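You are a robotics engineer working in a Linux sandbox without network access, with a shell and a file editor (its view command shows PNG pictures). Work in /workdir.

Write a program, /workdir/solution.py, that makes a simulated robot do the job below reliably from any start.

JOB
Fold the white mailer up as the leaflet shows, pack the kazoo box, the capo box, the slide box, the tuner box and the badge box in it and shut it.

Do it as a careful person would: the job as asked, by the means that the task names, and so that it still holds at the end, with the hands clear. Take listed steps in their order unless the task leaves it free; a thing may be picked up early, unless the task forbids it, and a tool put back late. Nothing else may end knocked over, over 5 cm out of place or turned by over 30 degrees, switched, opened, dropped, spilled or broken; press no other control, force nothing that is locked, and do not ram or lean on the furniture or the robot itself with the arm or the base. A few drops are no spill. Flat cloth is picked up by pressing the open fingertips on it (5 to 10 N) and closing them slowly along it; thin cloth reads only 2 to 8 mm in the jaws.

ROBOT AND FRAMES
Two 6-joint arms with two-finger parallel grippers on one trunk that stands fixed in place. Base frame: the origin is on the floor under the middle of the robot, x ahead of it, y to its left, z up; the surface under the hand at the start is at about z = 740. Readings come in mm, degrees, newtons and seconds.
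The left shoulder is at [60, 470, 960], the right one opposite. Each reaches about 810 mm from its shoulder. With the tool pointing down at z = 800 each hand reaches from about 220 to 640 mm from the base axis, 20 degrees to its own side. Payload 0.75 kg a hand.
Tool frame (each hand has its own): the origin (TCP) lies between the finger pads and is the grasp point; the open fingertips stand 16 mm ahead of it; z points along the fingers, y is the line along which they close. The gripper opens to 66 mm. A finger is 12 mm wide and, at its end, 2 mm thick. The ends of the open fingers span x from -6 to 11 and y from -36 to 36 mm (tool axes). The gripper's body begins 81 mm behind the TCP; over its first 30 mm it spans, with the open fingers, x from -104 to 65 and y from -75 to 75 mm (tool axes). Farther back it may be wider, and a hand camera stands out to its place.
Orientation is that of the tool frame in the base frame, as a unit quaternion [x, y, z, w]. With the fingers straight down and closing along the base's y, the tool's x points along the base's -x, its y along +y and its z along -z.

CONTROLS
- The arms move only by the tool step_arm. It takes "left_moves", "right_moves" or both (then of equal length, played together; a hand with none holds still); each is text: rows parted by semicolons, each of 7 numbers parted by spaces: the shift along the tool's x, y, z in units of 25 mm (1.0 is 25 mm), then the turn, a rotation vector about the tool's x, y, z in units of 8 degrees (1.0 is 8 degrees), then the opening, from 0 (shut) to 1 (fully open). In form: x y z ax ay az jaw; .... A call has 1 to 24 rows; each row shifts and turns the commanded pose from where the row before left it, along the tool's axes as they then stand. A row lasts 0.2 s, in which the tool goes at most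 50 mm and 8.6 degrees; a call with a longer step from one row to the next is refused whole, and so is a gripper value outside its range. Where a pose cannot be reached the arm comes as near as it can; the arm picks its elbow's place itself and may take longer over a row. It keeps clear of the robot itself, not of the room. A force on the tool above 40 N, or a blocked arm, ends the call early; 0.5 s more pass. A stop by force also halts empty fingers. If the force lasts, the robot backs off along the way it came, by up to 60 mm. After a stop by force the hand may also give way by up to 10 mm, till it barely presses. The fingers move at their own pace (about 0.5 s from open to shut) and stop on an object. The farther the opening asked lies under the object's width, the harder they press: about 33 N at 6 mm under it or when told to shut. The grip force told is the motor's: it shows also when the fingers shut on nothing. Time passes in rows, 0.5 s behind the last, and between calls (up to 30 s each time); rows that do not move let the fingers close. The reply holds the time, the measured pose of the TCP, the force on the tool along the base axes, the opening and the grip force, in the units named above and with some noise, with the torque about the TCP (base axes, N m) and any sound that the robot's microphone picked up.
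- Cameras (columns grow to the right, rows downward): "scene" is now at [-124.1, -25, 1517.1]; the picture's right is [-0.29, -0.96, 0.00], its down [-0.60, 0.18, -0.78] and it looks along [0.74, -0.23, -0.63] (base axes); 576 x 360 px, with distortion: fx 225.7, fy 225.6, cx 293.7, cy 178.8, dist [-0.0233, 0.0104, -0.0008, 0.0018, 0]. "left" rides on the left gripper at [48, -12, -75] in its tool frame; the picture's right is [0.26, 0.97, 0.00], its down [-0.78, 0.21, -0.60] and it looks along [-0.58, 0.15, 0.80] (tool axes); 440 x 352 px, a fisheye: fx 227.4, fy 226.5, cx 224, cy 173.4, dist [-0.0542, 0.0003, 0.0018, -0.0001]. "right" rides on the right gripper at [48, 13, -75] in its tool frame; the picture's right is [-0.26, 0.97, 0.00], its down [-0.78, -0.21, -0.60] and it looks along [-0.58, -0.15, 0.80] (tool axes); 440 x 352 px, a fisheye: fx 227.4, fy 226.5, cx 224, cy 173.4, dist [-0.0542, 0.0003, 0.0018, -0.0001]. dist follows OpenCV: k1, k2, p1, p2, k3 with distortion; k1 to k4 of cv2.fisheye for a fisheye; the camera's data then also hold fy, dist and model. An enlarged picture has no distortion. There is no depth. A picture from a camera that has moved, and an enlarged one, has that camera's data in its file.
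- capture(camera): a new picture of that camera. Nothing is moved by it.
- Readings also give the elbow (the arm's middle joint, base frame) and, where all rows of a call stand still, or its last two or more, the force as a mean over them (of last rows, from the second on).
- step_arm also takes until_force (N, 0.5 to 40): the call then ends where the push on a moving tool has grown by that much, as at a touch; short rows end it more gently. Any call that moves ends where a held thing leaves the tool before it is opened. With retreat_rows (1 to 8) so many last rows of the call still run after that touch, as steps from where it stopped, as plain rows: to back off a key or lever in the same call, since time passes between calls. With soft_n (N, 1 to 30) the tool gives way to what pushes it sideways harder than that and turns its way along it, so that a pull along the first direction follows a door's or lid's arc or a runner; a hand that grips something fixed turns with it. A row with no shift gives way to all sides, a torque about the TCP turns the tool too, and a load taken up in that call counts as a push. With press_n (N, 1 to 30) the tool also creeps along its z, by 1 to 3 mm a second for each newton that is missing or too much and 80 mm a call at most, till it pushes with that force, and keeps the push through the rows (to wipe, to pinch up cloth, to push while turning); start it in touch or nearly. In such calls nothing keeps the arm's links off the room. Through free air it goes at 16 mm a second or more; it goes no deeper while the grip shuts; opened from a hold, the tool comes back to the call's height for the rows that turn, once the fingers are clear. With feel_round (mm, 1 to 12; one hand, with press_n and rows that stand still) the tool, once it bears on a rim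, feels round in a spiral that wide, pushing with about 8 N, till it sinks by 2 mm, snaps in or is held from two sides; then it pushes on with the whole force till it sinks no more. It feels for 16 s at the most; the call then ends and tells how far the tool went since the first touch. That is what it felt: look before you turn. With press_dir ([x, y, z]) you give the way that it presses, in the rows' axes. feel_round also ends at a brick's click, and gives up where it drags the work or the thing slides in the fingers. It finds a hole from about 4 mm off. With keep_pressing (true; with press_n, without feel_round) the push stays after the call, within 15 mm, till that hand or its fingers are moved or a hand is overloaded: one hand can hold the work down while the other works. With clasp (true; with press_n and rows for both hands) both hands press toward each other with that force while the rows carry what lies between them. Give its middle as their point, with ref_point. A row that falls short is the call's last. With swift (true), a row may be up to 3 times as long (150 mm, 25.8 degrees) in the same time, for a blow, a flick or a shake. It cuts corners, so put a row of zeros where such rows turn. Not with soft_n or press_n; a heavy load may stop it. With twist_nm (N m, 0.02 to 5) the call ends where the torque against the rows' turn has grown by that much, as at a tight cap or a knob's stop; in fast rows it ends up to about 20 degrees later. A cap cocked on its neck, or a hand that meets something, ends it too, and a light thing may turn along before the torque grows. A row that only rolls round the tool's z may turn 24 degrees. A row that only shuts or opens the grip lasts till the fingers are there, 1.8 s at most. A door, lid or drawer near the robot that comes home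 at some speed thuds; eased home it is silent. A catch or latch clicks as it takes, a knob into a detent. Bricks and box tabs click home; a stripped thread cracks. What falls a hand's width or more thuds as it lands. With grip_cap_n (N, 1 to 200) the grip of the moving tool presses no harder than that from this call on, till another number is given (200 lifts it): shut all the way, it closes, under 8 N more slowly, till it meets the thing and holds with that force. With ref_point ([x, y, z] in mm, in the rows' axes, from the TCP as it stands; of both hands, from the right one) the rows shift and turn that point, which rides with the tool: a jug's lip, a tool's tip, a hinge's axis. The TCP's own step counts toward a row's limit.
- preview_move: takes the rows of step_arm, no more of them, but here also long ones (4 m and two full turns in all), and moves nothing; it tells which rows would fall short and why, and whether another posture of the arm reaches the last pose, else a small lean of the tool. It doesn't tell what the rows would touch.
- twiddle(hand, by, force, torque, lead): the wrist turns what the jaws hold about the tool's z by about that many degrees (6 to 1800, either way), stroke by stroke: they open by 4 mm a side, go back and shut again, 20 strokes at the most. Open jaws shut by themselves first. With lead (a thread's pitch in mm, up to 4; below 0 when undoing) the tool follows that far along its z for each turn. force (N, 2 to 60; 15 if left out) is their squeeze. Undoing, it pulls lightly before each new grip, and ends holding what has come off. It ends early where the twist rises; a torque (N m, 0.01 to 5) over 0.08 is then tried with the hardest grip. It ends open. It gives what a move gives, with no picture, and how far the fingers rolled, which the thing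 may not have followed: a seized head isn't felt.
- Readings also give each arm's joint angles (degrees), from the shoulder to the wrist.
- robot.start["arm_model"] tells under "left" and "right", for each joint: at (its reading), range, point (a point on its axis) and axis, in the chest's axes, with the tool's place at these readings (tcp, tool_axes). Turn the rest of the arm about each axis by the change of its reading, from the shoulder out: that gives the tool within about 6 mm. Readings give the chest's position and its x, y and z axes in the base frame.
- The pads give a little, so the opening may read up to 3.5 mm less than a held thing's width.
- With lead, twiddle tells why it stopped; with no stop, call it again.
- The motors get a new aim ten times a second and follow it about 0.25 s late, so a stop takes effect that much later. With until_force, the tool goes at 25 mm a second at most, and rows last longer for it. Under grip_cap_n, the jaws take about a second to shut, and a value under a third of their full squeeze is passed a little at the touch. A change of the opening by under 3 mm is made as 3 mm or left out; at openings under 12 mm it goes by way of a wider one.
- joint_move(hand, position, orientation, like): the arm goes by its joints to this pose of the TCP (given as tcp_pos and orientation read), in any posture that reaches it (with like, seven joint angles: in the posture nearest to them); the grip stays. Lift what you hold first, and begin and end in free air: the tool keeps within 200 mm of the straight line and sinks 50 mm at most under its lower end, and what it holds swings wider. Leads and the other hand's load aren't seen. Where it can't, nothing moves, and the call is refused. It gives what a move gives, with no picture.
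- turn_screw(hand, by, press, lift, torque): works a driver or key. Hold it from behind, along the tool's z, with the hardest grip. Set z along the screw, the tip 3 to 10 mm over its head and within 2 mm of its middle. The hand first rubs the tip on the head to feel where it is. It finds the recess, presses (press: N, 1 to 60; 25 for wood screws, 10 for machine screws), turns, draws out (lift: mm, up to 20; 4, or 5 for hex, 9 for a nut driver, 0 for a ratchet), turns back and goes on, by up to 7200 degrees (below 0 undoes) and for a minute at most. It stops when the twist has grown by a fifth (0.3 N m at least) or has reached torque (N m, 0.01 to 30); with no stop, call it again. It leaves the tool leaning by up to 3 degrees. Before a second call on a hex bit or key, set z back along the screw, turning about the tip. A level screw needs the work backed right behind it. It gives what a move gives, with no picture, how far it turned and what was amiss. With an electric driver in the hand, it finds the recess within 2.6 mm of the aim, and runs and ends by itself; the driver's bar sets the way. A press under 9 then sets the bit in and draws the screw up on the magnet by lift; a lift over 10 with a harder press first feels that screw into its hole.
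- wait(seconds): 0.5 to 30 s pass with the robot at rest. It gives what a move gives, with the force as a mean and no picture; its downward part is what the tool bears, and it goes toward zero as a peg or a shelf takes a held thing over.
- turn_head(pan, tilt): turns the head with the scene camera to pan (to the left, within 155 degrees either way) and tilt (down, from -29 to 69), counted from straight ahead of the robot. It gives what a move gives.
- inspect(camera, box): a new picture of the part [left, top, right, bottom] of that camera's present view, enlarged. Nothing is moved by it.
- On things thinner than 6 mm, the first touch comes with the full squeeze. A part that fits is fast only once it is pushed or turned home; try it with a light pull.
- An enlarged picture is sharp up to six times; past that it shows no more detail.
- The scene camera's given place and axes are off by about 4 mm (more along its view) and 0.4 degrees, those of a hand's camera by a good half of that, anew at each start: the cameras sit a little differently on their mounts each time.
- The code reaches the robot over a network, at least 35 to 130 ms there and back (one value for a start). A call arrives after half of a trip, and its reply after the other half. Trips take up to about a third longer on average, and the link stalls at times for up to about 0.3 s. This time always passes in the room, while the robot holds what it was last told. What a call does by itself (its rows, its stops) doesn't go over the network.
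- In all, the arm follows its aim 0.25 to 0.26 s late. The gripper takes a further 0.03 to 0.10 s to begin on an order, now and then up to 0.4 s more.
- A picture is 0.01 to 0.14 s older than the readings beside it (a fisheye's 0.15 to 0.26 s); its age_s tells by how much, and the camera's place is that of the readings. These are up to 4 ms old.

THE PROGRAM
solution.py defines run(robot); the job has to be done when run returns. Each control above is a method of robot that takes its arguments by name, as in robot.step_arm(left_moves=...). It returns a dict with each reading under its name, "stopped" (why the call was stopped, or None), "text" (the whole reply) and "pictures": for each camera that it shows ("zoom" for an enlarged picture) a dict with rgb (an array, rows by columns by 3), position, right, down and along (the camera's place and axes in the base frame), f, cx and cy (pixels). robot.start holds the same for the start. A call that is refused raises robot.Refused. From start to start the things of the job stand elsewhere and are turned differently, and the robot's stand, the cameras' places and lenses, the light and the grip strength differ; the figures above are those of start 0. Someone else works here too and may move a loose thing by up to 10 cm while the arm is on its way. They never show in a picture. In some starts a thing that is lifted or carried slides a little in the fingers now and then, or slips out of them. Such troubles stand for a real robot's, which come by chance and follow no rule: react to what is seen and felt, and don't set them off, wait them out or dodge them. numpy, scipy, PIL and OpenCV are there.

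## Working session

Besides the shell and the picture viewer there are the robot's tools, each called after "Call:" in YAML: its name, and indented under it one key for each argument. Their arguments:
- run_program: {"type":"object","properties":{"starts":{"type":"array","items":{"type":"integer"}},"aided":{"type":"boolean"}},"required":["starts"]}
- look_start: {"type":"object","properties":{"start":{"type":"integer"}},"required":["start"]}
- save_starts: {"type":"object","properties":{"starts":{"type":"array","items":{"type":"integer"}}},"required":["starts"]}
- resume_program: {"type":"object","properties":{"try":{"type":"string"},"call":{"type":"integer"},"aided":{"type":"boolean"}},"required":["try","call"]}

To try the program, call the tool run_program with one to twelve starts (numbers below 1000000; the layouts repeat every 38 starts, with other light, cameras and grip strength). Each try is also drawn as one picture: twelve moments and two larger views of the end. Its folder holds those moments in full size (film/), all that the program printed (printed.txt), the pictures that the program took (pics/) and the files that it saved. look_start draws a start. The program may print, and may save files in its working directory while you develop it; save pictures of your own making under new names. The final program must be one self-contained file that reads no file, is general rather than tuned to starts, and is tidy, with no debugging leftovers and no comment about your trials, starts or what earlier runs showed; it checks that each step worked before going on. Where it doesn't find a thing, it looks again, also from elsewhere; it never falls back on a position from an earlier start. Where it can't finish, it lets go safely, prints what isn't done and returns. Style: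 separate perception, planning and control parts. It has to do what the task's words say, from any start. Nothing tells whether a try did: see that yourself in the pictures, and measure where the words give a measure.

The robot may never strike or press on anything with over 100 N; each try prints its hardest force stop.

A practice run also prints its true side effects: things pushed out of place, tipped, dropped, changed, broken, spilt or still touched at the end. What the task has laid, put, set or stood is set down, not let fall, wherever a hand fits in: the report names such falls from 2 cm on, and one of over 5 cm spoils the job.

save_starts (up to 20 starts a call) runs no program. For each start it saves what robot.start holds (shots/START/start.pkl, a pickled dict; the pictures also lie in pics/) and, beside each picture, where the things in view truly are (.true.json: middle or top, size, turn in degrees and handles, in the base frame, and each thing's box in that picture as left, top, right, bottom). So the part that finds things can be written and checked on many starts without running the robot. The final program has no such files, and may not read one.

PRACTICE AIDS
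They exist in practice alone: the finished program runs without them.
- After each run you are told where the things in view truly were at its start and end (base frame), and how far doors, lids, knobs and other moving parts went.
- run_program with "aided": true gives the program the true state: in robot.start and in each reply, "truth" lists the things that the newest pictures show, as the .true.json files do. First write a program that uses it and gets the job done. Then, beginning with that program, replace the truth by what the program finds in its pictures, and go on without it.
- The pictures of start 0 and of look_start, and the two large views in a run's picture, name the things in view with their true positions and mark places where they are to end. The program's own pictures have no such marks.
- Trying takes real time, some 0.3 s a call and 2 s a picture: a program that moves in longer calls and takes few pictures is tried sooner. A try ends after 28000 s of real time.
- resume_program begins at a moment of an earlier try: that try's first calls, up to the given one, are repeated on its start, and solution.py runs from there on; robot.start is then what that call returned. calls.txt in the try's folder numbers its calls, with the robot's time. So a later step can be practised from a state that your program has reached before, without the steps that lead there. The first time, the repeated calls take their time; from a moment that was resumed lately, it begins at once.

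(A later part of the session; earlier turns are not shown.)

```bash
cd /workdir; cat src/f_control.py src/e4_packing.py src/e1_room.py
```

```text
# ======================================================================================================
# Control: moving the soft arms
# ======================================================================================================

class Arm:
    """What an arm is meant to do, and the command that makes its soft joints do it."""

    def __init__(self, hand, reply):
        self.hand = hand
        self.kinematics, self.camera_seat = Kinematics(hand), np.eye(4)
        self.opening = FULL_OPENING
        self.push, self.push_at = np.zeros(3), TIP
        self.rest_at(read_joints(reply, hand))
        self.sent = self.command(self.goal)

    def rest_at(self, q):
        self.goal, self.heading, self.trim = q, np.zeros(6), np.zeros(6)

    def command(self, q):
        """Leads the wanted posture by the joints' sag and dead band, and by the give that makes the push."""
        point = apply(tool_pose(self.hand, q), self.push_at)
        give = SAG * gravity_torques(self.hand, q) - joint_torques(self.hand, q, point, self.push) / STIFFNESS
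        return q - give + self.heading * (DEAD_BAND + DEAD_BAND_PER_LOAD * np.abs(give)) + self.trim

    def advance(self, q):
        self.heading = np.clip(self.heading + (q - self.goal) / 0.12, -1, 1)
        self.goal = q
        return self.command(q)

    def rows_needed(self, command):
        step = inverse(tool_pose(self.hand, self.sent)) @ tool_pose(self.hand, command)
        return int(max(norm(step[:3, 3]) / 46, norm(turn_vector(step)) / 8)) + 1

    def row(self, command, opening):
        step = inverse(tool_pose(self.hand, self.sent)) @ tool_pose(self.hand, command)
        self.sent, self.opening = command, float(np.clip(opening, 0, FULL_OPENING))
        return ' '.join(f'{v:.5f}' for v in (*step[:3, 3] / 25, *turn_vector(step) / 8, self.opening / FULL_OPENING))


class Rig:
    """The robot, moved in true poses."""
    ROWS_PER_CALL = 24

    def __init__(self, robot):
        self.robot, self.reply = robot, robot.start
        self.arms = {hand: Arm(hand, robot.start) for hand in SIDE}
        self.clicks = 0

    def call(self, name, **arguments):
        try:
            reply = getattr(self.robot, name)(**arguments)
        except self.robot.Refused as refusal:
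            raise Setback(f'{name} was refused: {refusal}') from refusal
        if 'left_tcp_pos' in reply:
            self.reply = reply
        self.clicks += str(reply.get('heard') or '').count('click')
        return reply

    def picture(self, camera, box=None):
        if box is None:
            return self.call('capture', camera=camera)['pictures'][camera]
        return self.call('inspect', camera=camera, box=[int(v) for v in box])['pictures']['zoom']

    def hand_shot(self, hand):
        """A picture from a hand's camera, with the camera's pose as calibrated."""
        shot = Shot(self.picture(hand))
        shot.pose = self.pose(hand) @ inverse(read_pose(self.reply, hand)) @ shot.pose @ self.arms[hand].camera_seat
        return shot

    def joints(self, hand):
        return read_joints(self.reply, hand)

    def pose(self, hand):
        return self.arms[hand].kinematics.pose(self.joints(hand))

    def goal(self, hand):
        return self.arms[hand].kinematics.pose(self.arms[hand].goal)

    def opening(self, hand):
        return self.reply[hand + '_opening']

    def anchor(self, hand):
        """Makes the robot's commanded pose known again, after a stop has changed it."""
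        arm = self.arms[hand]
        arm.push = np.zeros(3)
        arm.rest_at(self.joints(hand))
        arm.sent = arm.command(arm.goal)
        pose = tool_pose(hand, arm.sent)
        try:
            self.call('joint_move', hand=hand, position=pose[:3, 3].tolist(), like=np.insert(arm.sent, 2, 0).tolist(),
                      orientation=Rotation.from_matrix(pose[:3, :3]).as_quat().tolist())
        except Setback:
            arm.sent = arm.goal

    def play(self, paths, openings=None, **options):
        """Plays joint paths of one or both hands together; openings gives each hand's at every step."""
        count = max(len(path) for path in paths.values())
        paths = {hand: list(path) + [path[-1]] * (count - len(path)) for hand, path in paths.items()}
        openings = {hand: np.broadcast_to((openings or {}).get(hand, self.arms[hand].opening), count) for hand in paths}
        for hand, path in paths.items():
            if not (joint_leeway(np.array(path)) > -8).all() or np.abs(np.diff([self.arms[hand].goal, *path], axis=0)).max() > 90:
                raise Setback(f'the {hand} arm cannot follow the path')
        rows, steps = {hand: [] for hand in paths}, []
        for i in range(count):
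            moves = {hand: (self.arms[hand].sent, self.arms[hand].advance(path[i])) for hand, path in paths.items()}
            parts = max(self.arms[hand].rows_needed(end) for hand, (_, end) in moves.items())
            for hand, (start, end) in moves.items():
                rows[hand] += [self.arms[hand].row(q, openings[hand][i]) for q in np.linspace(start, end, parts + 1)[1:]]
            steps += [i] * parts
        for first in range(0, len(steps), self.ROWS_PER_CALL):
            moves = {hand + '_moves': ';'.join(rows[hand][first:first + self.ROWS_PER_CALL]) for hand in paths}
            reply = self.call('step_arm', **moves, **options)
            trouble = reply['stopped'] or ('out of reach' in reply['text'] and 'out of reach')
            if not trouble:
                continue
            pushes = {hand: self.arms[hand].push for hand in paths}
            for hand in paths:
                self.anchor(hand)
            if 'left the tool' not in trouble:
                raise Setback(trouble[:90])
            row = re.search(r'row (\d+)', trouble)
            done = min(steps[min(first + (int(row.group(1)) if row else 1), len(steps) - 1)], count - 1)
            for hand in paths:
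                self.arms[hand].push = pushes[hand]
            return self.play({hand: path[done:] for hand, path in paths.items()},
                             {hand: values[done:] for hand, values in openings.items()}, **options)

    def follow(self, hand, poses, opening=None, **options):
        """One row for each pose."""
        self.play({hand: self.arms[hand].kinematics.joints(np.array(poses))},
                  None if opening is None else {hand: opening}, **options)

    def follow_both(self, poses):
        self.play({hand: self.arms[hand].kinematics.joints(np.array(poses[hand])) for hand in poses})

    def line(self, hand, *goals, step=12, angle=6, opening=None):
        """Straight lines through the goals, at most step mm and angle degrees a row."""
        self.follow(hand, glide(self.goal(hand), goals, step, angle), opening)

    def lines(self, goals, step):
        """Both hands along straight lines, leaving and arriving together."""
        count = max(len(glide(self.goal(hand), [goal], step)) for hand, goal in goals.items())
        paths = {}
        for hand, goal in goals.items():
            arm = self.arms[hand]
            paths[hand] = np.linspace(arm.goal, arm.kinematics.joints(goal), count + 1)[1:]
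        self.play(paths)

    def grip(self, hand, opening, force=None, rows=3):
        cap = {} if force is None else {'grip_cap_n': force}
        self.play({hand: [self.arms[hand].goal] * rows}, {hand: opening}, **cap)

    def bear(self, hand, force, at=TIP, sideways=0):
        """From the next move on, the hand presses down with this force."""
        self.arms[hand].push, self.arms[hand].push_at = sideways - force * Z, at

    def touch_down(self, hand, force, at):
        """Presses down till the motors tell of this force, and takes the height reached for the goal.

        Returns how far that lies above the former goal, and the push that keeps up the force there.
        """
        arm, push = self.arms[hand], 0.0
        for _ in range(7):
            lack = force - self.reply[hand + '_contact_force'][2]
            if lack < 2.5:
                break
            push += min(0.8 * lack, 11)
            self.bear(hand, push, at)
            self.play({hand: [arm.goal]})
        tips = [fingertip(side, self.opening(hand)) for side in (1, -1)]
        rise = apply(self.pose(hand), tips)[:, 2].min() - apply(self.goal(hand), tips)[:, 2].min()
        arm.goal = arm.kinematics.joints(shift(z=rise) @ self.goal(hand))
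        push = np.clip(push + rise / compliance(hand, arm.goal, at), force - 16, force + 3)
        self.bear(hand, push, at)
        return rise, push

    def settle(self, hand, tries=2):
        """Corrects what the joints still lack of their goal."""
        arm = self.arms[hand]
        for _ in range(tries):
            miss = inverse(self.goal(hand)) @ self.pose(hand)
            if norm(apply(miss, TIP) - TIP) < 1.2 and norm(turn_vector(miss)) < 0.6:
                return
            lack = arm.goal - self.joints(hand)
            lack[np.abs(lack) < 0.06] = 0
            arm.trim = arm.trim + 0.7 * lack * (lack * arm.heading > 0.9 * np.abs(lack))
            arm.heading = np.where(lack != 0, np.sign(lack), arm.heading)
            self.play({hand: [arm.goal]})
# ======================================================================================================
# Planning: bringing a box to its slot
# ======================================================================================================

CARRY_HEIGHT, FINGER_PLAY = 72.0, 18.0
RELAY_PLACES = grid(span(240, 540, 25), span(-150, 250, 25), span(0, 330, 30))


@dataclass
class Transfer:
    hand: str
    grasp: np.ndarray       # the tool's pose in the box's frame
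    width: float
    goal: np.ndarray        # the box's pose at the end
    into_tray: bool


def grasps_of(size):
    """Tool poses in a box's frame, with the width between the fingers and the lean of the hand."""
    options = [(along, across, lean, sign) for along, across in ((X, Y), (Y, X)) if across @ size < FULL_OPENING - FINGER_PLAY
               for lean in (0, 12, -12, 24, -24, 35, -35, 45, -45, 54, -54) for sign in (1, -1)]
    poses = [pointing(along * (8 * sind(lean) - along @ size * np.trunc(lean / 34) * 0.2) + (5.5 + 4 * abs(sind(lean))) * Z,
                      leaning(lean, along), sign * across)
             for along, across, lean, sign in options]
    return np.array(poses), np.array([option[1] @ size for option in options]), np.array([option[2] for option in options])


def slot_poses(item, mailer):
    """The ways in which a box may lie in its slot."""
    turns = (90, 270, 0, 180) if item.size[0] - item.size[1] < 8 else (90, 270)
    return mailer.pose @ lying([(*item.slot, yaw) for yaw in turns], CARD)


class TransferPlanner:
    """Finds a hand that can take a box to its slot, or else to a place from which the other hand can."""
    GOOD = 7.0

    def __init__(self, arms, room, survey, mailer, box, others):
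        self.arms, self.room, self.survey, self.mailer, self.box = arms, room, survey, mailer, box
        self.grasps, self.widths, self.leans = grasps_of(box.size)
        self.obstacles = cKDTree(np.vstack([apply(mailer.pose, shell(mailer.angles))] + [other.skin() for other in others]))

    def merits(self, hand, boxes):
        """How well a hand gets at boxes that lie at these poses, for each of them and each grasp."""
        poses = boxes[:, None] @ self.grasps
        paths = np.stack([poses, shift(z=CARRY_HEIGHT / 2) @ poses, shift(z=CARRY_HEIGHT) @ poses], 2)
        merits = np.minimum(joint_leeway(joint_path(self.arms[hand], paths)).min(2), AMPLE)
        for width in set(self.widths):
            some = (merits > -3) & (self.widths == width)
            body = apply(poses[some], HAND_SPHERES[:, :3])
            body = np.minimum(self.room.clearance(body), body[..., 2] - TABLE) - HAND_SPHERES[:, 3]
            spheres = np.vstack([HAND_SPHERES, finger_spheres(width + FINGER_PLAY)])
            free = self.obstacles.query(apply(paths[some], spheres[:, :3]), distance_upper_bound=60)[0] - spheres[:, 3]
            merits[some] = np.minimum(merits[some], np.minimum(body.min(1) / 2, free.min((1, 2)) + 4))
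        return merits - 0.06 * np.abs(self.leans)

    def relay_poses(self):
        """Free places on the table and on the board."""
        rim = apply(lying(RELAY_PLACES), grid((-0.5, 0, 0.5), (-0.5, 0.5), [0]) * (self.box.size + 24))
        rows, columns = np.moveaxis(np.rint(map_cells(rim)).astype(int), -1, 0)
        on_board = self.survey.board[rows, columns].all(1)
        on_table = (self.room.clearance(rim + 3 * Z).min(1) > 0) & (self.room.inset(rim).min(1) > 10)
        under_card = map_mask(cv2.convexHull(apply(self.mailer.pose, shell(self.mailer.angles))[:, :2].astype(np.float32))[:, 0])
        free = (on_board | on_table) & ~under_card[rows, columns].any(1) & (self.obstacles.query(rim + 18 * Z)[0].min(1) > 18)
        return lying(RELAY_PLACES[free], TABLE + BOARD_HEIGHT * on_board[free, None])

    def plan(self):
        slots, relays = slot_poses(self.box.item, self.mailer), self.relay_poses()
        taking = {hand: self.merits(hand, self.box.pose[None]) for hand in SIDE}
        putting = {hand: self.merits(hand, slots) for hand in SIDE}
        options = [(np.minimum(taking[hand], putting[hand]), hand, slots) for hand in SIDE]
        if max(merits.max() for merits, _, _ in options) < self.GOOD and len(relays):
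            at_relay = {hand: self.merits(hand, relays) for hand in SIDE}
            onward = np.max([np.minimum(at_relay[hand], putting[hand].max(0)).max(1) for hand in SIDE], 0)
            detour = norm((relays - self.box.pose)[:, :3, 3]) / 200 + norm(turn_vector(relays @ inverse(self.box.pose))) / 200
            options += [(np.minimum(np.minimum(taking[hand], at_relay[hand]), onward[:, None]) - 3 - detour[:, None], hand, relays)
                        for hand in SIDE]
        merits, hand, goals = max(options, key=lambda option: option[0].max())
        if merits.max() < -11:
            raise Setback(f'the {self.box.item.name} is out of reach')
        goal, grasp = np.unravel_index(merits.argmax(), merits.shape)
        return Transfer(hand, self.grasps[grasp], self.widths[grasp], goals[goal], goals is slots)
# ======================================================================================================
# Planning: room to move
# ======================================================================================================

LOADED_BOARD, CLOTH_HEIGHT = 35.0, 55.0
PARKED = {hand: pointing(np.array([285, -540 * side, 1045.0]), -Z, Y) for hand, side in SIDE.items()}


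class Room:
    """Distances to what must not be touched: the robot's trunk, the leaflet and the things on the table."""

    def __init__(self, survey=None, load=LOADED_BOARD):
        x, y = np.meshgrid(MAP_X, MAP_Y, indexing='ij')
        heights, self.table = np.zeros(x.shape), np.ones(x.shape, bool)
        if survey:
            self.table = survey.table
            heights[survey.clutter] = CLOTH_HEIGHT
            heights[survey.board] = BOARD_HEIGHT
            heights[ndimage.binary_erosion(survey.board, iterations=3)] = load
            across, back, _ = apply(inverse(lying(survey.leaflet)), np.dstack([x, y, x * 0])).transpose(2, 0, 1)
            (_, foot, _), _, (half, ridge, top), _ = LEAFLET_FACE
            easel = (np.abs(across) < half + 5) & (back > foot - 5) & (back < -foot)
            heights[easel] = np.interp(back, [foot - 10, ridge], [0, top])[easel]
        levels = np.arange(0, 400, CELL)
        taken = (levels < heights[..., None]) | ((x < TRUNK_FRONT)[..., None] & (levels > 25))
        self.distances, self.insets = self.depths(~taken), self.depths(self.table)

    @staticmethod
    def depths(mask):
        return ((ndimage.distance_transform_edt(mask) - ndimage.distance_transform_edt(~mask)) * CELL).astype(np.float32)

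    @staticmethod
    def look_up(values, points):
        cells = (np.nan_to_num(points) - [MAP_X[0], MAP_Y[0], TABLE]) / CELL + 0.5
        return values[tuple(np.clip(cells[..., i], 0, n - 1).astype(np.int32) for i, n in enumerate(values.shape))]

    def clearance(self, points):
        return self.look_up(self.distances, points) - CELL / 2

    def inset(self, points):
        """How far points lie within the table's edge."""
        return self.look_up(self.insets, points) - CELL / 2


def joint_path(arm, poses):
    """Joint readings along a path of poses, without jumps of the wrist."""
    return np.unwrap(arm.joints(poses), period=360, axis=-2)


def joint_leeway(q):
    """How far a posture is from the joints' ends, from a stretched elbow and from a straight wrist."""
    ends = np.minimum(q - JOINT_LOW, JOINT_HIGH - 3 - q).min(-1)
    return np.nan_to_num(np.minimum(ends, np.minimum((q[..., 2] - 27) * 0.7, q[..., 4] - 12)), nan=-50)


def ease(arm, room, paths):
    """The least leeway along paths (..., n, 4, 4), in degrees of the joints and half millimetres of room."""
    spheres = np.vstack([HAND_SPHERES, [[*TIP - 5 * Z, 5], [0, 0, -35, 22]]])
    free = (room.clearance(apply(paths, spheres[:, :3])) - spheres[:, 3]).min(-1) / 2
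    q = joint_path(arm, paths)
    flips = (np.abs(np.diff(q[..., 3], axis=-1)) > 100).any(-1)
    return np.minimum(joint_leeway(q), free).min(-1) - 30 * flips


def plan_travel(arm, room, start, goal, opening, obstacles, load=0):
    """A joint path between two postures that keeps off the table, the room and the obstacle points."""
    tree = cKDTree(obstacles)

    def clearances(path):
        centres, radii = arm.spheres(path, opening)
        radii[0] += load
        fixed = np.minimum(room.clearance(centres), centres[..., 2] - TABLE) - radii
        return np.minimum(fixed[:, :-len(FOREARM_SPHERES)].min(1), (tree.query(centres)[0] - radii).min(1))

    def through(postures):
        return np.vstack([start] + [np.linspace(a, b, int(np.abs(b - a).max() / 2.5) + 2)[1:]
                                    for a, b in zip([start] + postures, postures)])

    def raised(q, height):
        pose = arm.pose(q)
        inward = unit((SHOULDER[arm.hand] + 150 * X - pose[:3, 3]) * [1, 1, 0])
        options = arm.joints(np.array([shift(*(height * Z + pull * inward)) @ pose for pull in (0, 30, 60, 100)]))
        return list(options[joint_leeway(options) > 0][:1])

    routes = [[]] + [raised(start, up) + raised(goal, down) for up, down in
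                     ((0, 50), (50, 0), (50, 50), (110, 110), (0, 170), (170, 0), (170, 170), (240, 240))]
    routes += [raised(start, up) + [arm.joints(PARKED[arm.hand])] + raised(goal, up) for up in (0, 80, 170)]
    best = (-np.inf, None)
    for route in routes:
        path = through(route + [goal])
        free = clearances(path)
        steps = np.arange(len(path))
        wanted = np.minimum(np.minimum(free[0] + 2 * steps, free[-1] + 2 * steps[::-1]) - 4, 22)
        spare = (free - wanted).min()
        if spare >= 0:
            return path[::-2][::-1]
        if spare > best[0]:
            best = spare, path
    if best[0] < -15:
        raise Setback(f'no free way for the {arm.hand} hand')
    return best[1]


def plan_calibration(arm, room, blank, mount, count):
    """Postures, as unlike each other as may be, from which the hand camera sees much of the blank."""
    rng = np.random.default_rng(0)
    n = 6000
    tilt = spin(2, rng.uniform(-180, 180, n))
    R = tilt @ spin(0, rng.uniform(0, 55, n)) @ np.swapaxes(tilt, 1, 2) @ spin(2, rng.uniform(-180, 180, n)) @ spin(1, 180)
    tips = apply(blank, rng.uniform((-200, -450, 55), (200, 300, 150), (n, 3)))
    poses = frame(R, tips - R @ TIP)
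    rim = apply(inverse(poses @ mount), apply(blank, BLANK_RIM[::3]))
    seen = (np.abs(rim[..., 0]) < 1.1 * rim[..., 2]) & (rim[..., 1] > -0.8 * rim[..., 2]) & (rim[..., 1] < 0.3 * rim[..., 2])
    worth = (seen * np.minimum(300 / norm(rim), 1)).mean(1)
    usable = (ease(arm, room, poses[:, None]) > 14) & (apply(poses, HAND_CORNERS)[..., 2].min(1) > TABLE + 50)
    order = np.argsort(-worth * usable)[:max(min(np.sum(usable & (worth > 0.3)), 500), min(usable.sum(), 60))]
    postures = arm.joints(poses[order])
    scaled = postures / (postures.std(0) + 1e-6)
    chosen = [0]
    while len(chosen) < count:
        chosen.append(int(norm(scaled[:, None] - scaled[chosen]).min(1).argmax()))
    tour = [chosen.pop(0)]
    while chosen:
        tour.append(chosen.pop(int(np.abs(postures[chosen] - postures[tour[-1]]).max(1).argmin())))
    return postures[tour]
```

```bash
cd /workdir; cat src/d1_pictures.py
```

```text
# ======================================================================================================
# Perception: pictures
# ======================================================================================================

def stated_pose(picture):
    u, _, v = np.linalg.svd(np.array([picture['right'], picture['down'], picture['along']]).T)
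    return frame(u @ v, picture['position'])


def sample(image, pixels):
    """Bilinear samples of an image at any array of (column, row) places."""
    flat = np.asarray(pixels, np.float32).reshape(-1, 2)
    padded = np.vstack([flat, np.zeros((-len(flat) % 1024, 2), np.float32)]).reshape(-1, 1024, 2)
    values = cv2.remap(image, padded, None, cv2.INTER_LINEAR, borderMode=cv2.BORDER_REPLICATE)
    return values.reshape((-1,) + image.shape[2:])[:len(flat)].reshape(pixels.shape[:-1] + image.shape[2:])


class Shot:
    """A picture with its lens and the best known pose of its camera."""

    def __init__(self, picture, correction=np.eye(4)):
        self.picture = picture
        self.rgb = picture['rgb'].astype(np.float32)
        self.pose = stated_pose(picture) @ correction
        self.size = np.array(self.rgb.shape[1::-1])

    def project(self, points, pose=None):
        """Pixels of points, as seen from the camera's pose or from other poses."""
        lens = self.picture
        x, y, z = np.moveaxis(apply(inverse(self.pose if pose is None else pose), points), -1, 0)
        if lens.get('model') == 'fisheye':
            r = np.hypot(x, y) + 1e-9
            angle = np.arctan2(r, z)
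            scale = angle * np.polyval([*lens['dist'][3::-1], 1], angle ** 2) / r
            a, b = x * scale, y * scale
        else:
            a, b = x / np.maximum(z, 1), y / np.maximum(z, 1)
            if lens.get('model') == 'radial':
                k1, k2, p1, p2, k3 = lens['dist']
                r2 = a * a + b * b
                scale = np.polyval([k3, k2, k1, 1], r2)
                a, b = (a * scale + 2 * p1 * a * b + p2 * (r2 + 2 * a * a),
                        b * scale + 2 * p2 * a * b + p1 * (r2 + 2 * b * b))
        return np.stack([lens['f'] * a + lens['cx'], lens.get('fy', lens['f']) * b + lens['cy']], -1)

    def holds(self, pixels, border=3):
        return ((pixels > border) & (pixels < self.size - 1 - border)).all(-1)

    def cross_directions(self, points, tangents, pose=None):
        """Pixels of points on edges, and the unit normals of those edges in the picture."""
        pixels = self.project(points, pose)
        along = unit(self.project(points + tangents, pose) - pixels)
        return pixels, along[..., ::-1] * [1, -1]


class EdgeMap:
    """How clearly a picture shows an edge of a given direction at each pixel, from 0 to 1."""
    DIRECTIONS = 12

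    def __init__(self, shot, faint=0.02):
        self.shot = shot
        logarithm = cv2.GaussianBlur(np.log(shot.rgb + 25), (0, 0), 0.7)
        gx, gy = (cv2.Sobel(logarithm, cv2.CV_32F, *order, scale=1 / 8) for order in ((1, 0), (0, 1)))
        channels = []
        for angle in np.arange(self.DIRECTIONS) * 180 / self.DIRECTIONS:
            c, s = float(cosd(angle)), float(sind(angle))
            kernel = cv2.warpAffine(np.pad(np.ones((7, 1), np.float32) / 7, ((0, 0), (3, 3))),
                                    cv2.getRotationMatrix2D((3, 3), -angle, 1), (7, 7))
            across, along = (norm(cv2.filter2D(g, -1, kernel)) / 3 ** 0.5 for g in (gx * c + gy * s, gy * c - gx * s))
            strength = np.maximum(across - 1.5 * along, 0)
            channels.append(strength ** 2 / (strength ** 2 + faint ** 2))
        self.layers = {0: np.stack(channels, -1)}

    def layer(self, slack):
        """The map with every edge smeared over slack pixels."""
        if slack not in self.layers:
            disc = cv2.getStructuringElement(cv2.MORPH_ELLIPSE, (2 * (slack // 2) + 1,) * 2)
            self.layers[slack] = cv2.GaussianBlur(cv2.dilate(self.layers[0], disc), (0, 0), slack / 2)
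        return self.layers[slack]

    def evidence(self, points, tangents, slack=0):
        pixels, normals = self.shot.cross_directions(points, tangents)
        direction = np.rint(atand(normals[..., 1], normals[..., 0]) * self.DIRECTIONS / 180).astype(int)
        u, v = np.moveaxis(np.rint(np.clip(pixels, 0, self.shot.size - 1)).astype(int), -1, 0)
        return self.layer(slack)[v, u, direction % self.DIRECTIONS] * self.shot.holds(pixels, 1)


def in_batches(function, rows, size=2000):
    return np.concatenate([function(rows[i:i + size]) for i in range(0, len(rows), size)])


# ======================================================================================================
# Perception: the flat blank, which also serves to calibrate the cameras and arms
# ======================================================================================================

BLANK_RIM, BLANK_NORMALS = rim_samples(BLANK_OUTLINE, 6, 14)
CELL = 5.0
MAP_X, MAP_Y = np.arange(0, 1200, CELL), np.arange(-1100, 700, CELL)


def top_view(shot, z=TABLE):
    """The picture spread out over the map of the table; black where it does not reach."""
    pixels = shot.project(grid(MAP_X, MAP_Y, [z])).reshape(len(MAP_X), len(MAP_Y), 2)
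    smooth = cv2.GaussianBlur(shot.rgb, (0, 0), shot.picture['f'] / 600)
    return sample(smooth, pixels) * shot.holds(pixels, 1)[..., None]


def map_cells(points):
    """Row and column of points in the map of the table."""
    return (np.asarray(points)[..., :2] - [MAP_X[0], MAP_Y[0]]) / CELL


def map_mask(polygon):
    mask = np.zeros((len(MAP_X), len(MAP_Y)), np.uint8)
    return cv2.fillPoly(mask, [np.rint(map_cells(polygon)[:, ::-1]).astype(np.int32)], 1) > 0


def find_blank(shot):
    """The rough place of the flat blank, and how well its shape fits there (1 is perfect)."""
    paleness = top_view(shot).min(2)
    white = np.percentile(paleness[:160, 40:260], 96)
    votes = np.clip((paleness / white - 0.7) * 6, -1, 1).astype(np.float32)
    votes[paleness < 0.25 * white] = -0.3
    reach, best = 80, (-1, None)
    votes = np.pad(votes, reach, constant_values=-0.3)
    for yaw in range(0, 360, 3):
        corners = np.array(BLANK_OUTLINE) @ spin(2, yaw)[:2, :2].T / CELL + reach
        shape = cv2.fillPoly(np.zeros((2 * reach + 1,) * 2, np.float32), [np.rint(corners[:, ::-1]).astype(np.int32)], 1)
        inner, halo = cv2.erode(shape, np.ones((9, 9))), cv2.dilate(shape, np.ones((9, 9))) - shape
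        template = (shape / shape.sum() + (shape - inner) / (shape - inner).sum() - 2 * halo / halo.sum()) / 4
        _, fit, _, (column, row) = cv2.minMaxLoc(cv2.matchTemplate(votes, template, cv2.TM_CCORR))
        if fit > best[0]:
            best = fit, np.array([MAP_X[row], MAP_Y[column], yaw])
    return best[1], best[0]


@dataclass
class Sighting:
    """Points of the blank's rim, and the lines in a picture on which they were seen."""
    shot: Shot
    points: np.ndarray
    pixels: np.ndarray
    normals: np.ndarray

    def misfit(self, camera, bloom=0.0):
        return ((self.shot.project(self.points, camera) - self.pixels) * self.normals).sum(1) + bloom


def trace_blank(shot, camera, blank, reach):
    """Looks up to reach pixels to either side of the expected rim for the step from white to the table."""
    points, outward = apply(blank, BLANK_RIM + Z * CARD), BLANK_NORMALS @ blank[:3, :3].T
    pixels, normals = shot.cross_directions(points, np.cross(outward, Z), camera)
    normals *= np.sign(((shot.project(points + outward, camera) - pixels) * normals).sum(1))[:, None]
    steps = np.arange(-reach - 3, reach + 3.01, 0.5)
    colours = sample(shot.rgb, pixels[:, None] + normals[:, None] * steps[:, None])
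    pale, white = colours.min(2), np.percentile(shot.rgb.min(2), 97)
    drop = (pale[:, :-12] + pale[:, 2:-10] + pale[:, 4:-8] - pale[:, 8:-4] - pale[:, 10:-2] - pale[:, 12:]) / 3
    merit = np.minimum(drop, 2.5 * (pale[:, 5:-7] - pale[:, 7:-5])) * (1 - 0.3 * np.abs(steps[6:-6]) / reach)
    merit *= (pale[:, 1:-11] > 0.6 * white) & (colours[:, 11:-1].max(2) > 0.26 * white)
    best = merit.argmax(1)
    profile = np.take_along_axis(pale, best[:, None] + np.arange(1, 12), 1)
    whiteness = (profile[:, 1:-1] - profile[:, -1:]) / (profile[:, :1] - profile[:, -1:] + 1e-3)
    offset = steps[best + 6] + (np.clip(whiteness, 0, 1).sum(1) - 4.5) / 2
    ahead = unit(apply(inverse(camera), points))[:, 2] > 0.55
    keep = (merit.max(1) > 0.15 * white) & shot.holds(pixels, 5) & ahead
    return Sighting(shot, points[keep], (pixels + normals * offset[:, None])[keep], normals[keep])


def aim_at_blank(shot, camera, blank):
    """The turn of the camera about itself at which the blank's rim parts white from darker best."""
    poses = camera @ frame(turn(grid(span(-10, 10, 1), span(-10, 10, 1), span(-6, 6, 3))))
    rim, outward = apply(blank, BLANK_RIM[::2] + Z * CARD), BLANK_NORMALS[::2] @ blank[:3, :3].T
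    pale = cv2.GaussianBlur(shot.rgb.min(2), (0, 0), 2)
    pale = np.maximum(pale, 0.45 * np.percentile(pale, 97))
    inside, outside = shot.project(rim - 6 * outward, poses), shot.project(rim + 6 * outward, poses)
    return poses[((sample(pale, inside) - sample(pale, outside)) * shot.holds(outside)).sum(1).argmax()]


def fit_camera(shot, camera, blank, reaches):
    """The camera's pose from the blank's rim, and the share of the rim's points that agree with it."""
    for reach in reaches:
        sighting = trace_blank(shot, camera, blank, reach)
        if len(sighting.points) < 20:
            return camera, 0.0
        x = robust_fit(lambda x: sighting.misfit(camera @ nudge(x), x[6]), [10] * 3 + [2] * 3 + [0.3], 0.12 * reach)
        camera = camera @ nudge(x)
    return camera, float(np.sum(np.abs(sighting.misfit(camera, x[6])) < 0.8)) / len(BLANK_RIM)


def level_scene_camera(shot, place):
    """The blank's exact place, and the correction of the scene camera's pose that lays it on the table."""
    camera, share = fit_camera(shot, shot.pose, lying(place), (16, 10, 6, 4, 3))
    sighting = trace_blank(shot, camera, lying(place), 3)

    def residuals(x):
        return sighting.misfit(lying(place) @ inverse(lying(place + x[6:9])) @ shot.pose @ nudge(x), x[9])

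    x = np.zeros(10)
    for softness in (30, 3, 0.5):
        x = robust_fit(residuals, [3, 3, 5, 0.5, 0.5, 0.5, 100, 100, 30, 0.5], softness, x)
    return place + x[6:9], nudge(x), share


class ArmCalibration:
    """Finds an arm's joint offsets from what its hand camera sees of the flat blank."""
    SPREAD = [3] * 6 + [5] * 3 + [2.5] * 3 + [0.4] * 3 + [0.4]

    def __init__(self, hand, blank):
        self.hand, self.blank = hand, blank
        self.x = np.zeros(len(self.SPREAD))     # joint offsets, displacement, the camera's seat, bloom
        self.views, self.sightings = [], []

    @property
    def kinematics(self):
        return Kinematics(self.hand, self.x[:6].copy(), self.x[6:9].copy())

    def camera(self, x, q, mount):
        return Kinematics(self.hand, x[:6], x[6:9]).pose(q) @ mount @ nudge(x[9:15])

    def add(self, shot, q, mount):
        """Takes in a picture, if the blank is found in it."""
        camera = aim_at_blank(shot, self.camera(self.x, q, mount), self.blank)
        camera, share = fit_camera(shot, camera, self.blank, (16, 10, 6, 4, 3, 3))
        sighting = trace_blank(shot, camera, self.blank, 3)
        if share > 0.2 and share * len(BLANK_RIM) > 0.8 * len(sighting.points):
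            self.views.append((q, mount))
            self.sightings.append(sighting)
            self.solve((20, 4, 1))

    def residuals(self, x):
        return np.concatenate([s.misfit(self.camera(x, *view), x[15]) for s, view in zip(self.sightings, self.views)])

    def solve(self, softnesses):
        for softness in softnesses:
            self.x = robust_fit(self.residuals, self.SPREAD, softness, self.x, 2)

    def error(self):
        """The typical misfit in pixels."""
        return float(np.median(np.abs(self.residuals(self.x)))) if self.views else np.inf


# ======================================================================================================
# Perception: the table and what else stands on it
# ======================================================================================================

TABLE_DEPTH, HIDDEN_BY_TRUNK = 790.0, 245.0


@dataclass
class Survey:
    table: np.ndarray       # masks over the map
    clutter: np.ndarray
    board: np.ndarray
    leaflet: np.ndarray     # place


def wire_samples(corners, step):
    """Points and tangents along a line through the corners."""
    corners = np.array(corners, float)
    pieces = [(a + unit(b - a) * s, unit(b - a)) for a, b in zip(corners, corners[1:])
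              for s in span(step / 3, norm(b - a) - step / 3, step)]
    return np.array([p for p, _ in pieces]), np.array([t for _, t in pieces])


def find_leaflet(shot):
    """The place at which the frame of the standing leaflet best meets edges, with a pale face within."""
    face = LEAFLET_FACE
    points, tangents = wire_samples([*face, face[0]], 30)
    inner = face.mean(0) + 0.85 * (points[::2] - face.mean(0))
    edges, colours = EdgeMap(shot, 0.04), cv2.GaussianBlur(shot.rgb, (0, 0), 2)
    pale = np.clip((2 * colours.min(2) - colours.max(2)) / 90, 0, 1)

    def merit(places, slack):
        poses = lying(places)
        rim = edges.evidence(apply(poses, points), apply(frame(poses[:, :3, :3]), tangents), slack)
        return rim.mean(1) + sample(pale, shot.project(apply(poses, inner))).mean(1)

    places = grid(span(520, 1100, 14), span(-550, 350, 14), span(-126, -54, 6))
    seeds = places[np.argsort(-in_batches(lambda p: merit(p, 6), places))[:40]]
    for step, slack in ((5, 3), (2, 0)):
        places = (seeds[:, None] + grid(*[span(-2, 2, 1)] * 3) * [step, step, step / 3]).reshape(-1, 3)
        seeds = places[np.argsort(-in_batches(lambda p: merit(p, slack), places))[:40]]
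    return seeds[0]


def survey_table(shot, blank):
    """Where the green table lies, and where things other than the blank take up room on it."""
    red, green, blue = np.moveaxis(top_view(shot) + 8, 2, 0)
    felt = ndimage.binary_opening((green > 1.045 * np.maximum(red, blue)) & (green > 55), iterations=3)
    labels, count = ndimage.label(felt)
    areas = ndimage.sum(felt, labels, range(1, count + 1))
    felt = np.isin(labels, 1 + np.flatnonzero(areas > 0.08 * areas.max()))
    (near, far), (right, left) = (axis[felt.sum(1 - i) > 3][[0, -1]] for i, axis in enumerate((MAP_X, MAP_Y)))
    if near < HIDDEN_BY_TRUNK:
        near = np.clip(far - TABLE_DEPTH, 150, near)
    table = map_mask([(near, right), (far, right), (far, left), (near, left)])
    coloured = (red > 1.3 * blue) & (red > 1.06 * green) | (blue > 1.22 * red) & (blue > green)
    card = ndimage.binary_dilation(map_mask(apply(blank, np.c_[BLANK_OUTLINE, np.zeros(len(BLANK_OUTLINE))])))
    clutter = ndimage.binary_opening(coloured & table & ~card, iterations=2)
    clutter = ndimage.binary_fill_holes(ndimage.binary_closing(clutter, iterations=5))
    wood = clutter & (red > 1.3 * blue) & (red < 1.42 * green) & (green > 1.15 * blue)
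    labels, count = ndimage.label(ndimage.binary_opening(wood))
    patch = labels == 1 + np.argmax(ndimage.sum(wood, labels, range(1, count + 1)))
    corners = cv2.boxPoints(cv2.minAreaRect(np.argwhere(patch).astype(np.int32)))
    board = map_mask(corners * CELL + [MAP_X[0], MAP_Y[0]])
    return Survey(table, clutter & ~ndimage.binary_dilation(board, iterations=2), board, find_leaflet(shot))
```

```bash
cd /workdir; cat src/d2_tracking.py
```

```text
# ======================================================================================================
# Perception: the mailer in any state of folding
# ======================================================================================================

NAMES = list(PANELS)
LABEL_ORIGIN = np.array([170, 215])


def panel_labels():
    """A millimetre map of the flat blank that holds the number of the panel at each place, or -1."""
    labels = np.full((340, 590), -1, np.int16)
    for number, panel in enumerate(PANELS.values()):
        cv2.fillPoly(labels, [np.rint(np.array(panel.outline) + LABEL_ORIGIN)[:, ::-1].astype(np.int32)], number)
    return labels


def label_at(labels, points):
    cells = np.clip(np.rint(points[..., :2] + LABEL_ORIGIN), 0, np.array(labels.shape) - 1).astype(int)
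    return labels[cells[..., 0], cells[..., 1]]


def card_samples(step):
    """Samples of all panels: their panel, flat place, outward normal, and the hinge that they lie on.

    That hinge is 0 for samples on a cut edge and -1 for those within a face.
    """
    rims = [rim_samples(panel.outline, step, 9) for panel in PANELS.values()]
    owners = np.concatenate([np.full(len(points), number) for number, (points, _) in enumerate(rims)])
    points, outward = (np.vstack(parts) for parts in zip(*rims))
    beside, hinges = label_at(LABELS, points + 2.5 * outward), np.zeros(len(owners), int)
    for number, parent in enumerate([NAMES.index(panel.parent) for panel in PANELS.values() if panel.parent], 1):
        hinges[(owners == number) & (beside == parent) | (owners == parent) & (beside == number)] = number
    faces = grid(*[np.arange(low, 400, 7 * step ** 0.5) for low in (-146, -190)], [0])
    faces = faces[label_at(cores(11), faces) > 0]
    return (np.r_[owners, label_at(LABELS, faces)], np.r_[points, faces], np.r_[outward, 0 * faces + X],
            np.r_[hinges, [-1] * len(faces)])


def cores(size):
    """The map of labels without the panels' borders."""
    return np.where(ndimage.minimum_filter(LABELS, size) == ndimage.maximum_filter(LABELS, size), LABELS, -1)


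LABELS = panel_labels()
CORES, FINE_RIMS, COARSE_RIMS = cores(3), card_samples(5), card_samples(12)


@dataclass
class Outline:
    """Samples of the edges that a camera sees of the card, in the base frame."""
    points: np.ndarray      # on the rim of the face that shows
    tangents: np.ndarray
    cuts: np.ndarray        # the middle of the cut edge beside each point
    brown: np.ndarray       # how much of that cut edge shows, from 0 to 1
    weights: np.ndarray     # 0 where there is nothing to be seen
    on_rim: np.ndarray

    def part(self, keep):
        return Outline(*(values[keep] for values in vars(self).values()))

    def moved(self, poses):
        return Outline(apply(poses, self.points), apply(frame(poses[..., :3, :3]), self.tangents), apply(poses, self.cuts),
                       self.brown, self.weights, self.on_rim)


def panel_frames(mailer):
    return np.stack(np.broadcast_arrays(*[mailer.pose @ folded(name, mailer.angles) for name in NAMES]), -3)


def outline_of(mailer, eye, rims):
    """The outline of a mailer, whose angles may be arrays, as seen from eye."""
    owners, flat, outward, hinges = rims
    frames = panel_frames(mailer)
    own = frames[..., owners, :3, :]
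    cuts = (own[..., :3] @ (flat + Z * CARD / 2)[..., None])[..., 0] + own[..., 3]
    outward, view = (own[..., :3] @ outward[..., None])[..., 0], unit(eye - cuts)
    inner = (own[..., 2] * view).sum(-1) > 0
    facing = own[..., 2] * np.where(inner, 1, -1)[..., None]
    tangents = np.cross(outward, facing)
    bends = np.stack(np.broadcast_arrays(0, *[mailer.angles[name] for name in NAMES[1:]]), -1)[..., hinges]
    weights = np.where(hinges < 0, (facing * view).sum(-1),
                       norm(np.cross(tangents, view)) * np.where(hinges == 0, 1, 0.5 * ~inner * (bends > 25)))
    for number, local in enumerate(np.moveaxis(inverse(frames), -3, 0)):
        start, end = apply(local, cuts), apply(local, eye)[..., None, :]
        part = (CARD / 2 - start[..., 2:]) / (end - start)[..., 2:]
        weights *= (part[..., 0] < 0.004) | (label_at(CORES, start + part * (end - start)) != number)
    bared, lit = (outward * view).sum(-1) * (hinges == 0), np.clip(2.5 * outward[..., 2] + 0.5, 0, 1)
    points = cuts + facing * (CARD / 2 - 2 * np.clip(4 * bared, 0, 1) * (1 - lit))[..., None]
    return Outline(points, tangents, cuts, lit * np.clip(2.5 * bared - 0.5, 0, 1), weights, hinges >= 0)


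def card_white(shot, mailer):
    """The colour of the well lit card in a picture."""
    pixels = shot.project(apply(mailer.pose, shell(mailer.angles)))
    return np.percentile(sample(shot.rgb, pixels[shot.holds(pixels)]), 70, axis=0)


def shadow_of(shot, centres, radii):
    """The pixels that spheres cover."""
    mask = np.zeros(shot.rgb.shape[:2], np.uint8)
    for pixel, size in zip(shot.project(centres), radii * shot.picture['f'] / norm(centres - shot.pose[:3, 3])):
        cv2.circle(mask, tuple(np.clip(pixel, -1e4, 1e4).astype(int).tolist()), int(size), 1, -1)
    return mask


def saturated(value, half):
    return value ** 2 / (value ** 2 + half ** 2)


class CardView:
    """A picture prepared for finding the card's edges: steps from card to anything else, and brown lines."""
    BLOOM = 0.7             # pixels by which white seems to reach beyond its edge

    def __init__(self, shot, white, robot):
        self.shot, self.white, self.layers = shot, white, {}
        colours = cv2.GaussianBlur(shot.rgb, (0, 0), 0.6) / white.astype(np.float32)
        red, green, blue = np.moveaxis(np.log(colours + 0.08), 2, 0)
        warm = cv2.morphologyEx(red - blue, cv2.MORPH_OPEN, np.ones((7, 7)))
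        self.line = np.maximum(red - blue - warm - 0.03, 0)
        alien = np.clip(np.max([(green - red) / 0.07 - 0.9, np.abs(warm - 0.06) / 0.08 - 2.6, (red - green) / 0.1 - 2], 0), 0, 1)
        dark = (colours.max(2) < 0.45) * shadow_of(shot, *robot)
        free = 1 - cv2.dilate(cv2.morphologyEx(dark, cv2.MORPH_OPEN, np.ones((5, 5))), np.ones((7, 7)))
        self.looks = np.dstack([np.minimum(red, blue), 2.2 * np.clip(warm, -0.2, 0.2), alien, free]).astype(np.float32)

    def layer(self, slack):
        if slack not in self.layers:
            line = cv2.dilate(self.line, np.ones((slack + 1,) * 2))
            self.layers[slack] = [cv2.GaussianBlur(image, (0, 0), 0.4 + slack / 2) for image in (self.looks, line)]
        return self.layers[slack]

    def evidence(self, outline, slack=0, offsets=None):
        """How well each sample meets its edge to within slack pixels, and whether it is in view."""
        pixels, normals = self.shot.cross_directions(outline.points, outline.tangents)
        cuts = self.shot.project(outline.cuts)
        beyond = 1.3 + slack + 2 * np.maximum(((cuts - pixels) * normals).sum(-1), 0)
        pixels = pixels + (self.BLOOM * (1 - outline.brown))[..., None] * normals
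        if offsets is not None:
            pixels, cuts = (values + offsets[:, None, None] * normals for values in (pixels, cuts))
        looks, lines = self.layer(slack)
        face, inside, outside = (sample(looks, pixels + normals * reach) 
                                 for reach in (-3 - slack, -1.3 - slack, beyond[..., None]))
        change, line = (inside - outside)[..., :2], saturated(sample(lines, cuts), 0.04)
        step = saturated(norm(change) * np.where(change.sum(-1) > 0, 1, 0.45) * (1 - face[..., 2]), 0.17)
        edge = (1 - 0.5 * outline.brown) * (1.4 * step - 0.4) + outline.brown * (1.6 * line - 0.5)
        return (np.where(outline.on_rim, edge - 0.3 * face[..., 2] * (1 - line), -face[..., 2]),
                np.minimum(inside, outside)[..., 3] * self.shot.holds(pixels))


@dataclass
class Doubt:
    """How far the mailer may be from what is expected of it."""
    slack: float = 2.0
    former: dict = field(default_factory=dict)      # angles of worked hinges before the action
    vague: bool = False

    def note(self, mailer, angles, slack, vague):
        self.slack, self.vague = max(self.slack, slack), self.vague or vague
        self.former = {**{name: mailer.angles[name] for name in angles}, **self.former}


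class MailerFit:
    """Fits the mailer's place and angles to pictures from one camera."""
    COUPLED = (('back wall', 'lid'), ('front wall', 'wall top'), ('wall top', 'inner wall'))

    def __init__(self, expected, doubt, rigid=()):
        self.expected, self.doubt, self.mailer = expected, doubt, expected
        self.hinges = [name for name in expected.angles if name not in rigid]
        self.views = []

    def outline(self, samples, **changes):
        mailer = Mailer(self.mailer.place, {**self.mailer.angles, **changes})
        return outline_of(mailer, self.views[0].shot.pose[:3, 3], samples)

    def evidence(self, outline, slack=0):
        """Per sample, the weighted evidence of all pictures and the weight of what is in view."""
        values, known = np.moveaxis([view.evidence(outline, slack) for view in self.views], 1, 0)
        weights = outline.weights * np.minimum(known.sum(0), 1)
        return weights * (values * known).sum(0) / (known.sum(0) + 1e-6), weights

    def find_place(self, reach, yaws, step):
        """Searches ever finer grids of places."""
        whole = self.outline(COARSE_RIMS)
        floppy = {*self.doubt.former, *(name for name in ('back wall', 'lid') if self.mailer.angles[name] > 5)}
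        whole.weights *= np.array([0.4 if floppy & set(lineage(name)) else 1 for name in NAMES])[COARSE_RIMS[0]]
        outline = whole.part(whole.weights > 0.1).moved(inverse(self.mailer.pose))
        steps = np.array([step, step, step / 3])
        places = self.mailer.place + grid(*[np.arange(-n, n + 1) for n in np.ceil([reach, reach, yaws] / steps)]) * steps
        scale = self.views[0].shot.picture['f'] / norm(self.mailer.pose[:3, 3] - self.views[0].shot.pose[:3, 3])
        while True:
            slack = 2 * int(steps[0] * scale / 3)
            merits = in_batches(lambda some: self.evidence(outline.moved(lying(some)), slack)[0].sum(1), places, 500)
            seeds = places[np.argsort(-merits)[:int(3 * steps[0])]]
            if steps[0] < 1.6:
                break
            steps = steps / 2
            places = np.unique((seeds[:, None] + grid(*[(-1, 0, 1)] * 3) * steps).reshape(-1, 3), axis=0)
        self.mailer = Mailer(seeds[0], self.mailer.angles)

    def surprise(self, name, angles):
        """What speaks against angles before the pictures are seen."""
        expected = self.expected.angles[name]
        if name in self.doubt.former:
            low, high = sorted((expected, self.doubt.former[name]))
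            return np.log1p(((angles - np.clip(angles, low, high)) / 12) ** 2) / 2 + np.log1p(((angles - expected) / 10) ** 2) / 6
        return np.log1p(((angles - expected) / (10 if self.doubt.vague else 3)) ** 2) / 2

    def try_angles(self, names, rows, slack=0):
        """Takes the best row of angles. A hinge that was left alone moves only for edges that are seen."""
        leniency = 1 if set(names) & set(self.doubt.former) else 0.4
        shares = np.array([0.5 if name.endswith('ear') and name not in names else 1 for name in NAMES])[COARSE_RIMS[0]]

        def merit(some):
            values = self.evidence(self.outline(COARSE_RIMS, **dict(zip(names, some.T))), slack)[0]
            return np.maximum(values, leniency * values) @ shares - sum(map(self.surprise, names, some.T))

        best = rows[in_batches(merit, rows, 100).argmax()]
        self.mailer = Mailer(self.mailer.place, {**self.mailer.angles, **dict(zip(names, best))})

    def in_doubt(self, name):
        fit, seen, _ = (values[NAMES.index(name)] for values in self.support())
        return name in self.hinges and (name in self.doubt.former or fit < 0.15 and seen > 10)

    def find_angles(self):
        for pair in self.COUPLED:
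            if set(pair) <= set(self.hinges) and any(map(self.in_doubt, pair)):
                before = [[self.mailer.angles[name] for name in pair]]
                self.try_angles(pair, np.vstack([before, grid(span(0, 100, 5), span(0, 112, 4))]), 4)
                near = grid(span(-6, 6, 2), span(-7, 7, 1)) + [self.mailer.angles[name] for name in pair]
                self.try_angles(pair, np.vstack([before, near]))
        for name in filter(self.in_doubt, self.hinges):
            self.try_angles([name], np.r_[self.mailer.angles[name], span(-21 if name.endswith('ear') else 0, 120, 1.5)][:, None])

    def varied(self, x):
        angles = {name: self.mailer.angles[name] + change for name, change in zip(self.hinges, x[3:])}
        return Mailer(self.mailer.place + x[:3], {**self.mailer.angles, **angles})

    def refine(self):
        """Draws place and angles to the edges that lie within a few pixels."""
        outline, offsets = self.outline(FINE_RIMS), span(-3.5, 3.5, 0.5)
        keep = (outline.weights > 0.3) & outline.on_rim
        outline, owners, traces = outline.part(keep), FINE_RIMS[0][keep], []
        flat = inverse(panel_frames(self.mailer))[owners] @ np.c_[outline.points, np.ones(len(owners))][..., None]
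        for view in self.views:
            values, known = view.evidence(outline, 0, offsets)
            peak = np.maximum(values - 0.85 * values.max(0), 0) + 1e-9
            found = (values.max(0) > 0.35) & (known.min(0) > 0.5) & (values[[0, -1]].max(0) < 0.8 * values.max(0))
            pixels, normals = view.shot.cross_directions(outline.points, outline.tangents)
            traces.append((view.shot, found, pixels + normals * (offsets @ peak / peak.sum(0))[:, None], normals))

        def residuals(x):
            points = (panel_frames(self.varied(x))[owners] @ flat)[:, :3, 0]
            return np.concatenate([((shot.project(points) - pixels) * normals).sum(1)[found]
                                   for shot, found, pixels, normals in traces])

        loose = [name in self.doubt.former or abs(self.mailer.angles[name] - self.expected.angles[name]) > 2
                 for name in self.hinges]
        self.mailer = self.varied(robust_fit(residuals, np.r_[4, 4, 2, np.where(loose, 2, 0.25)], 0.6, rounds=3))

    def solve(self, views):
        self.views = views
        self.find_place(self.doubt.slack + 4, self.doubt.slack / 3 + 1, 3 if self.doubt.slack < 8 else 6)
        for _ in range(2):
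            self.find_angles()
            self.refine()

    def solve_angles(self, view):
        self.views = [view]
        self.find_angles()
        self.refine()
        self.refine()

    def search(self, view):
        """Looks for the expected shape far and wide."""
        self.views, self.mailer = [view], self.expected
        self.find_place(132, 36, 12)

    def support(self):
        """Per panel: the mean evidence along its rim, and how many mm of the rim are in view and face the camera."""
        outline = self.outline(FINE_RIMS)
        values, seen, facing = (5 * np.bincount(FINE_RIMS[0], each * outline.on_rim)
                                for each in (*self.evidence(outline), outline.weights))
        return values / (seen + 5), seen, facing

    def framed(self):
        points = apply(self.mailer.pose, shell(self.mailer.angles, rims_only=True))
        return np.any([view.shot.holds(view.shot.project(points)) for view in self.views], 0).mean() > 0.85

    def found(self):
        fit, seen, _ = self.support()
        return fit @ seen > max(0.25 * seen.sum(), 150)

    def clear(self):
        """Whether the panels that have been worked on are well in view."""
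        fit, seen, facing = self.support()
        good = (facing < 40) | (seen > 0.45 * facing) & (fit > 0.1)
        return all(good[NAMES.index(name)] for name in self.hinges if name in self.doubt.former)
```

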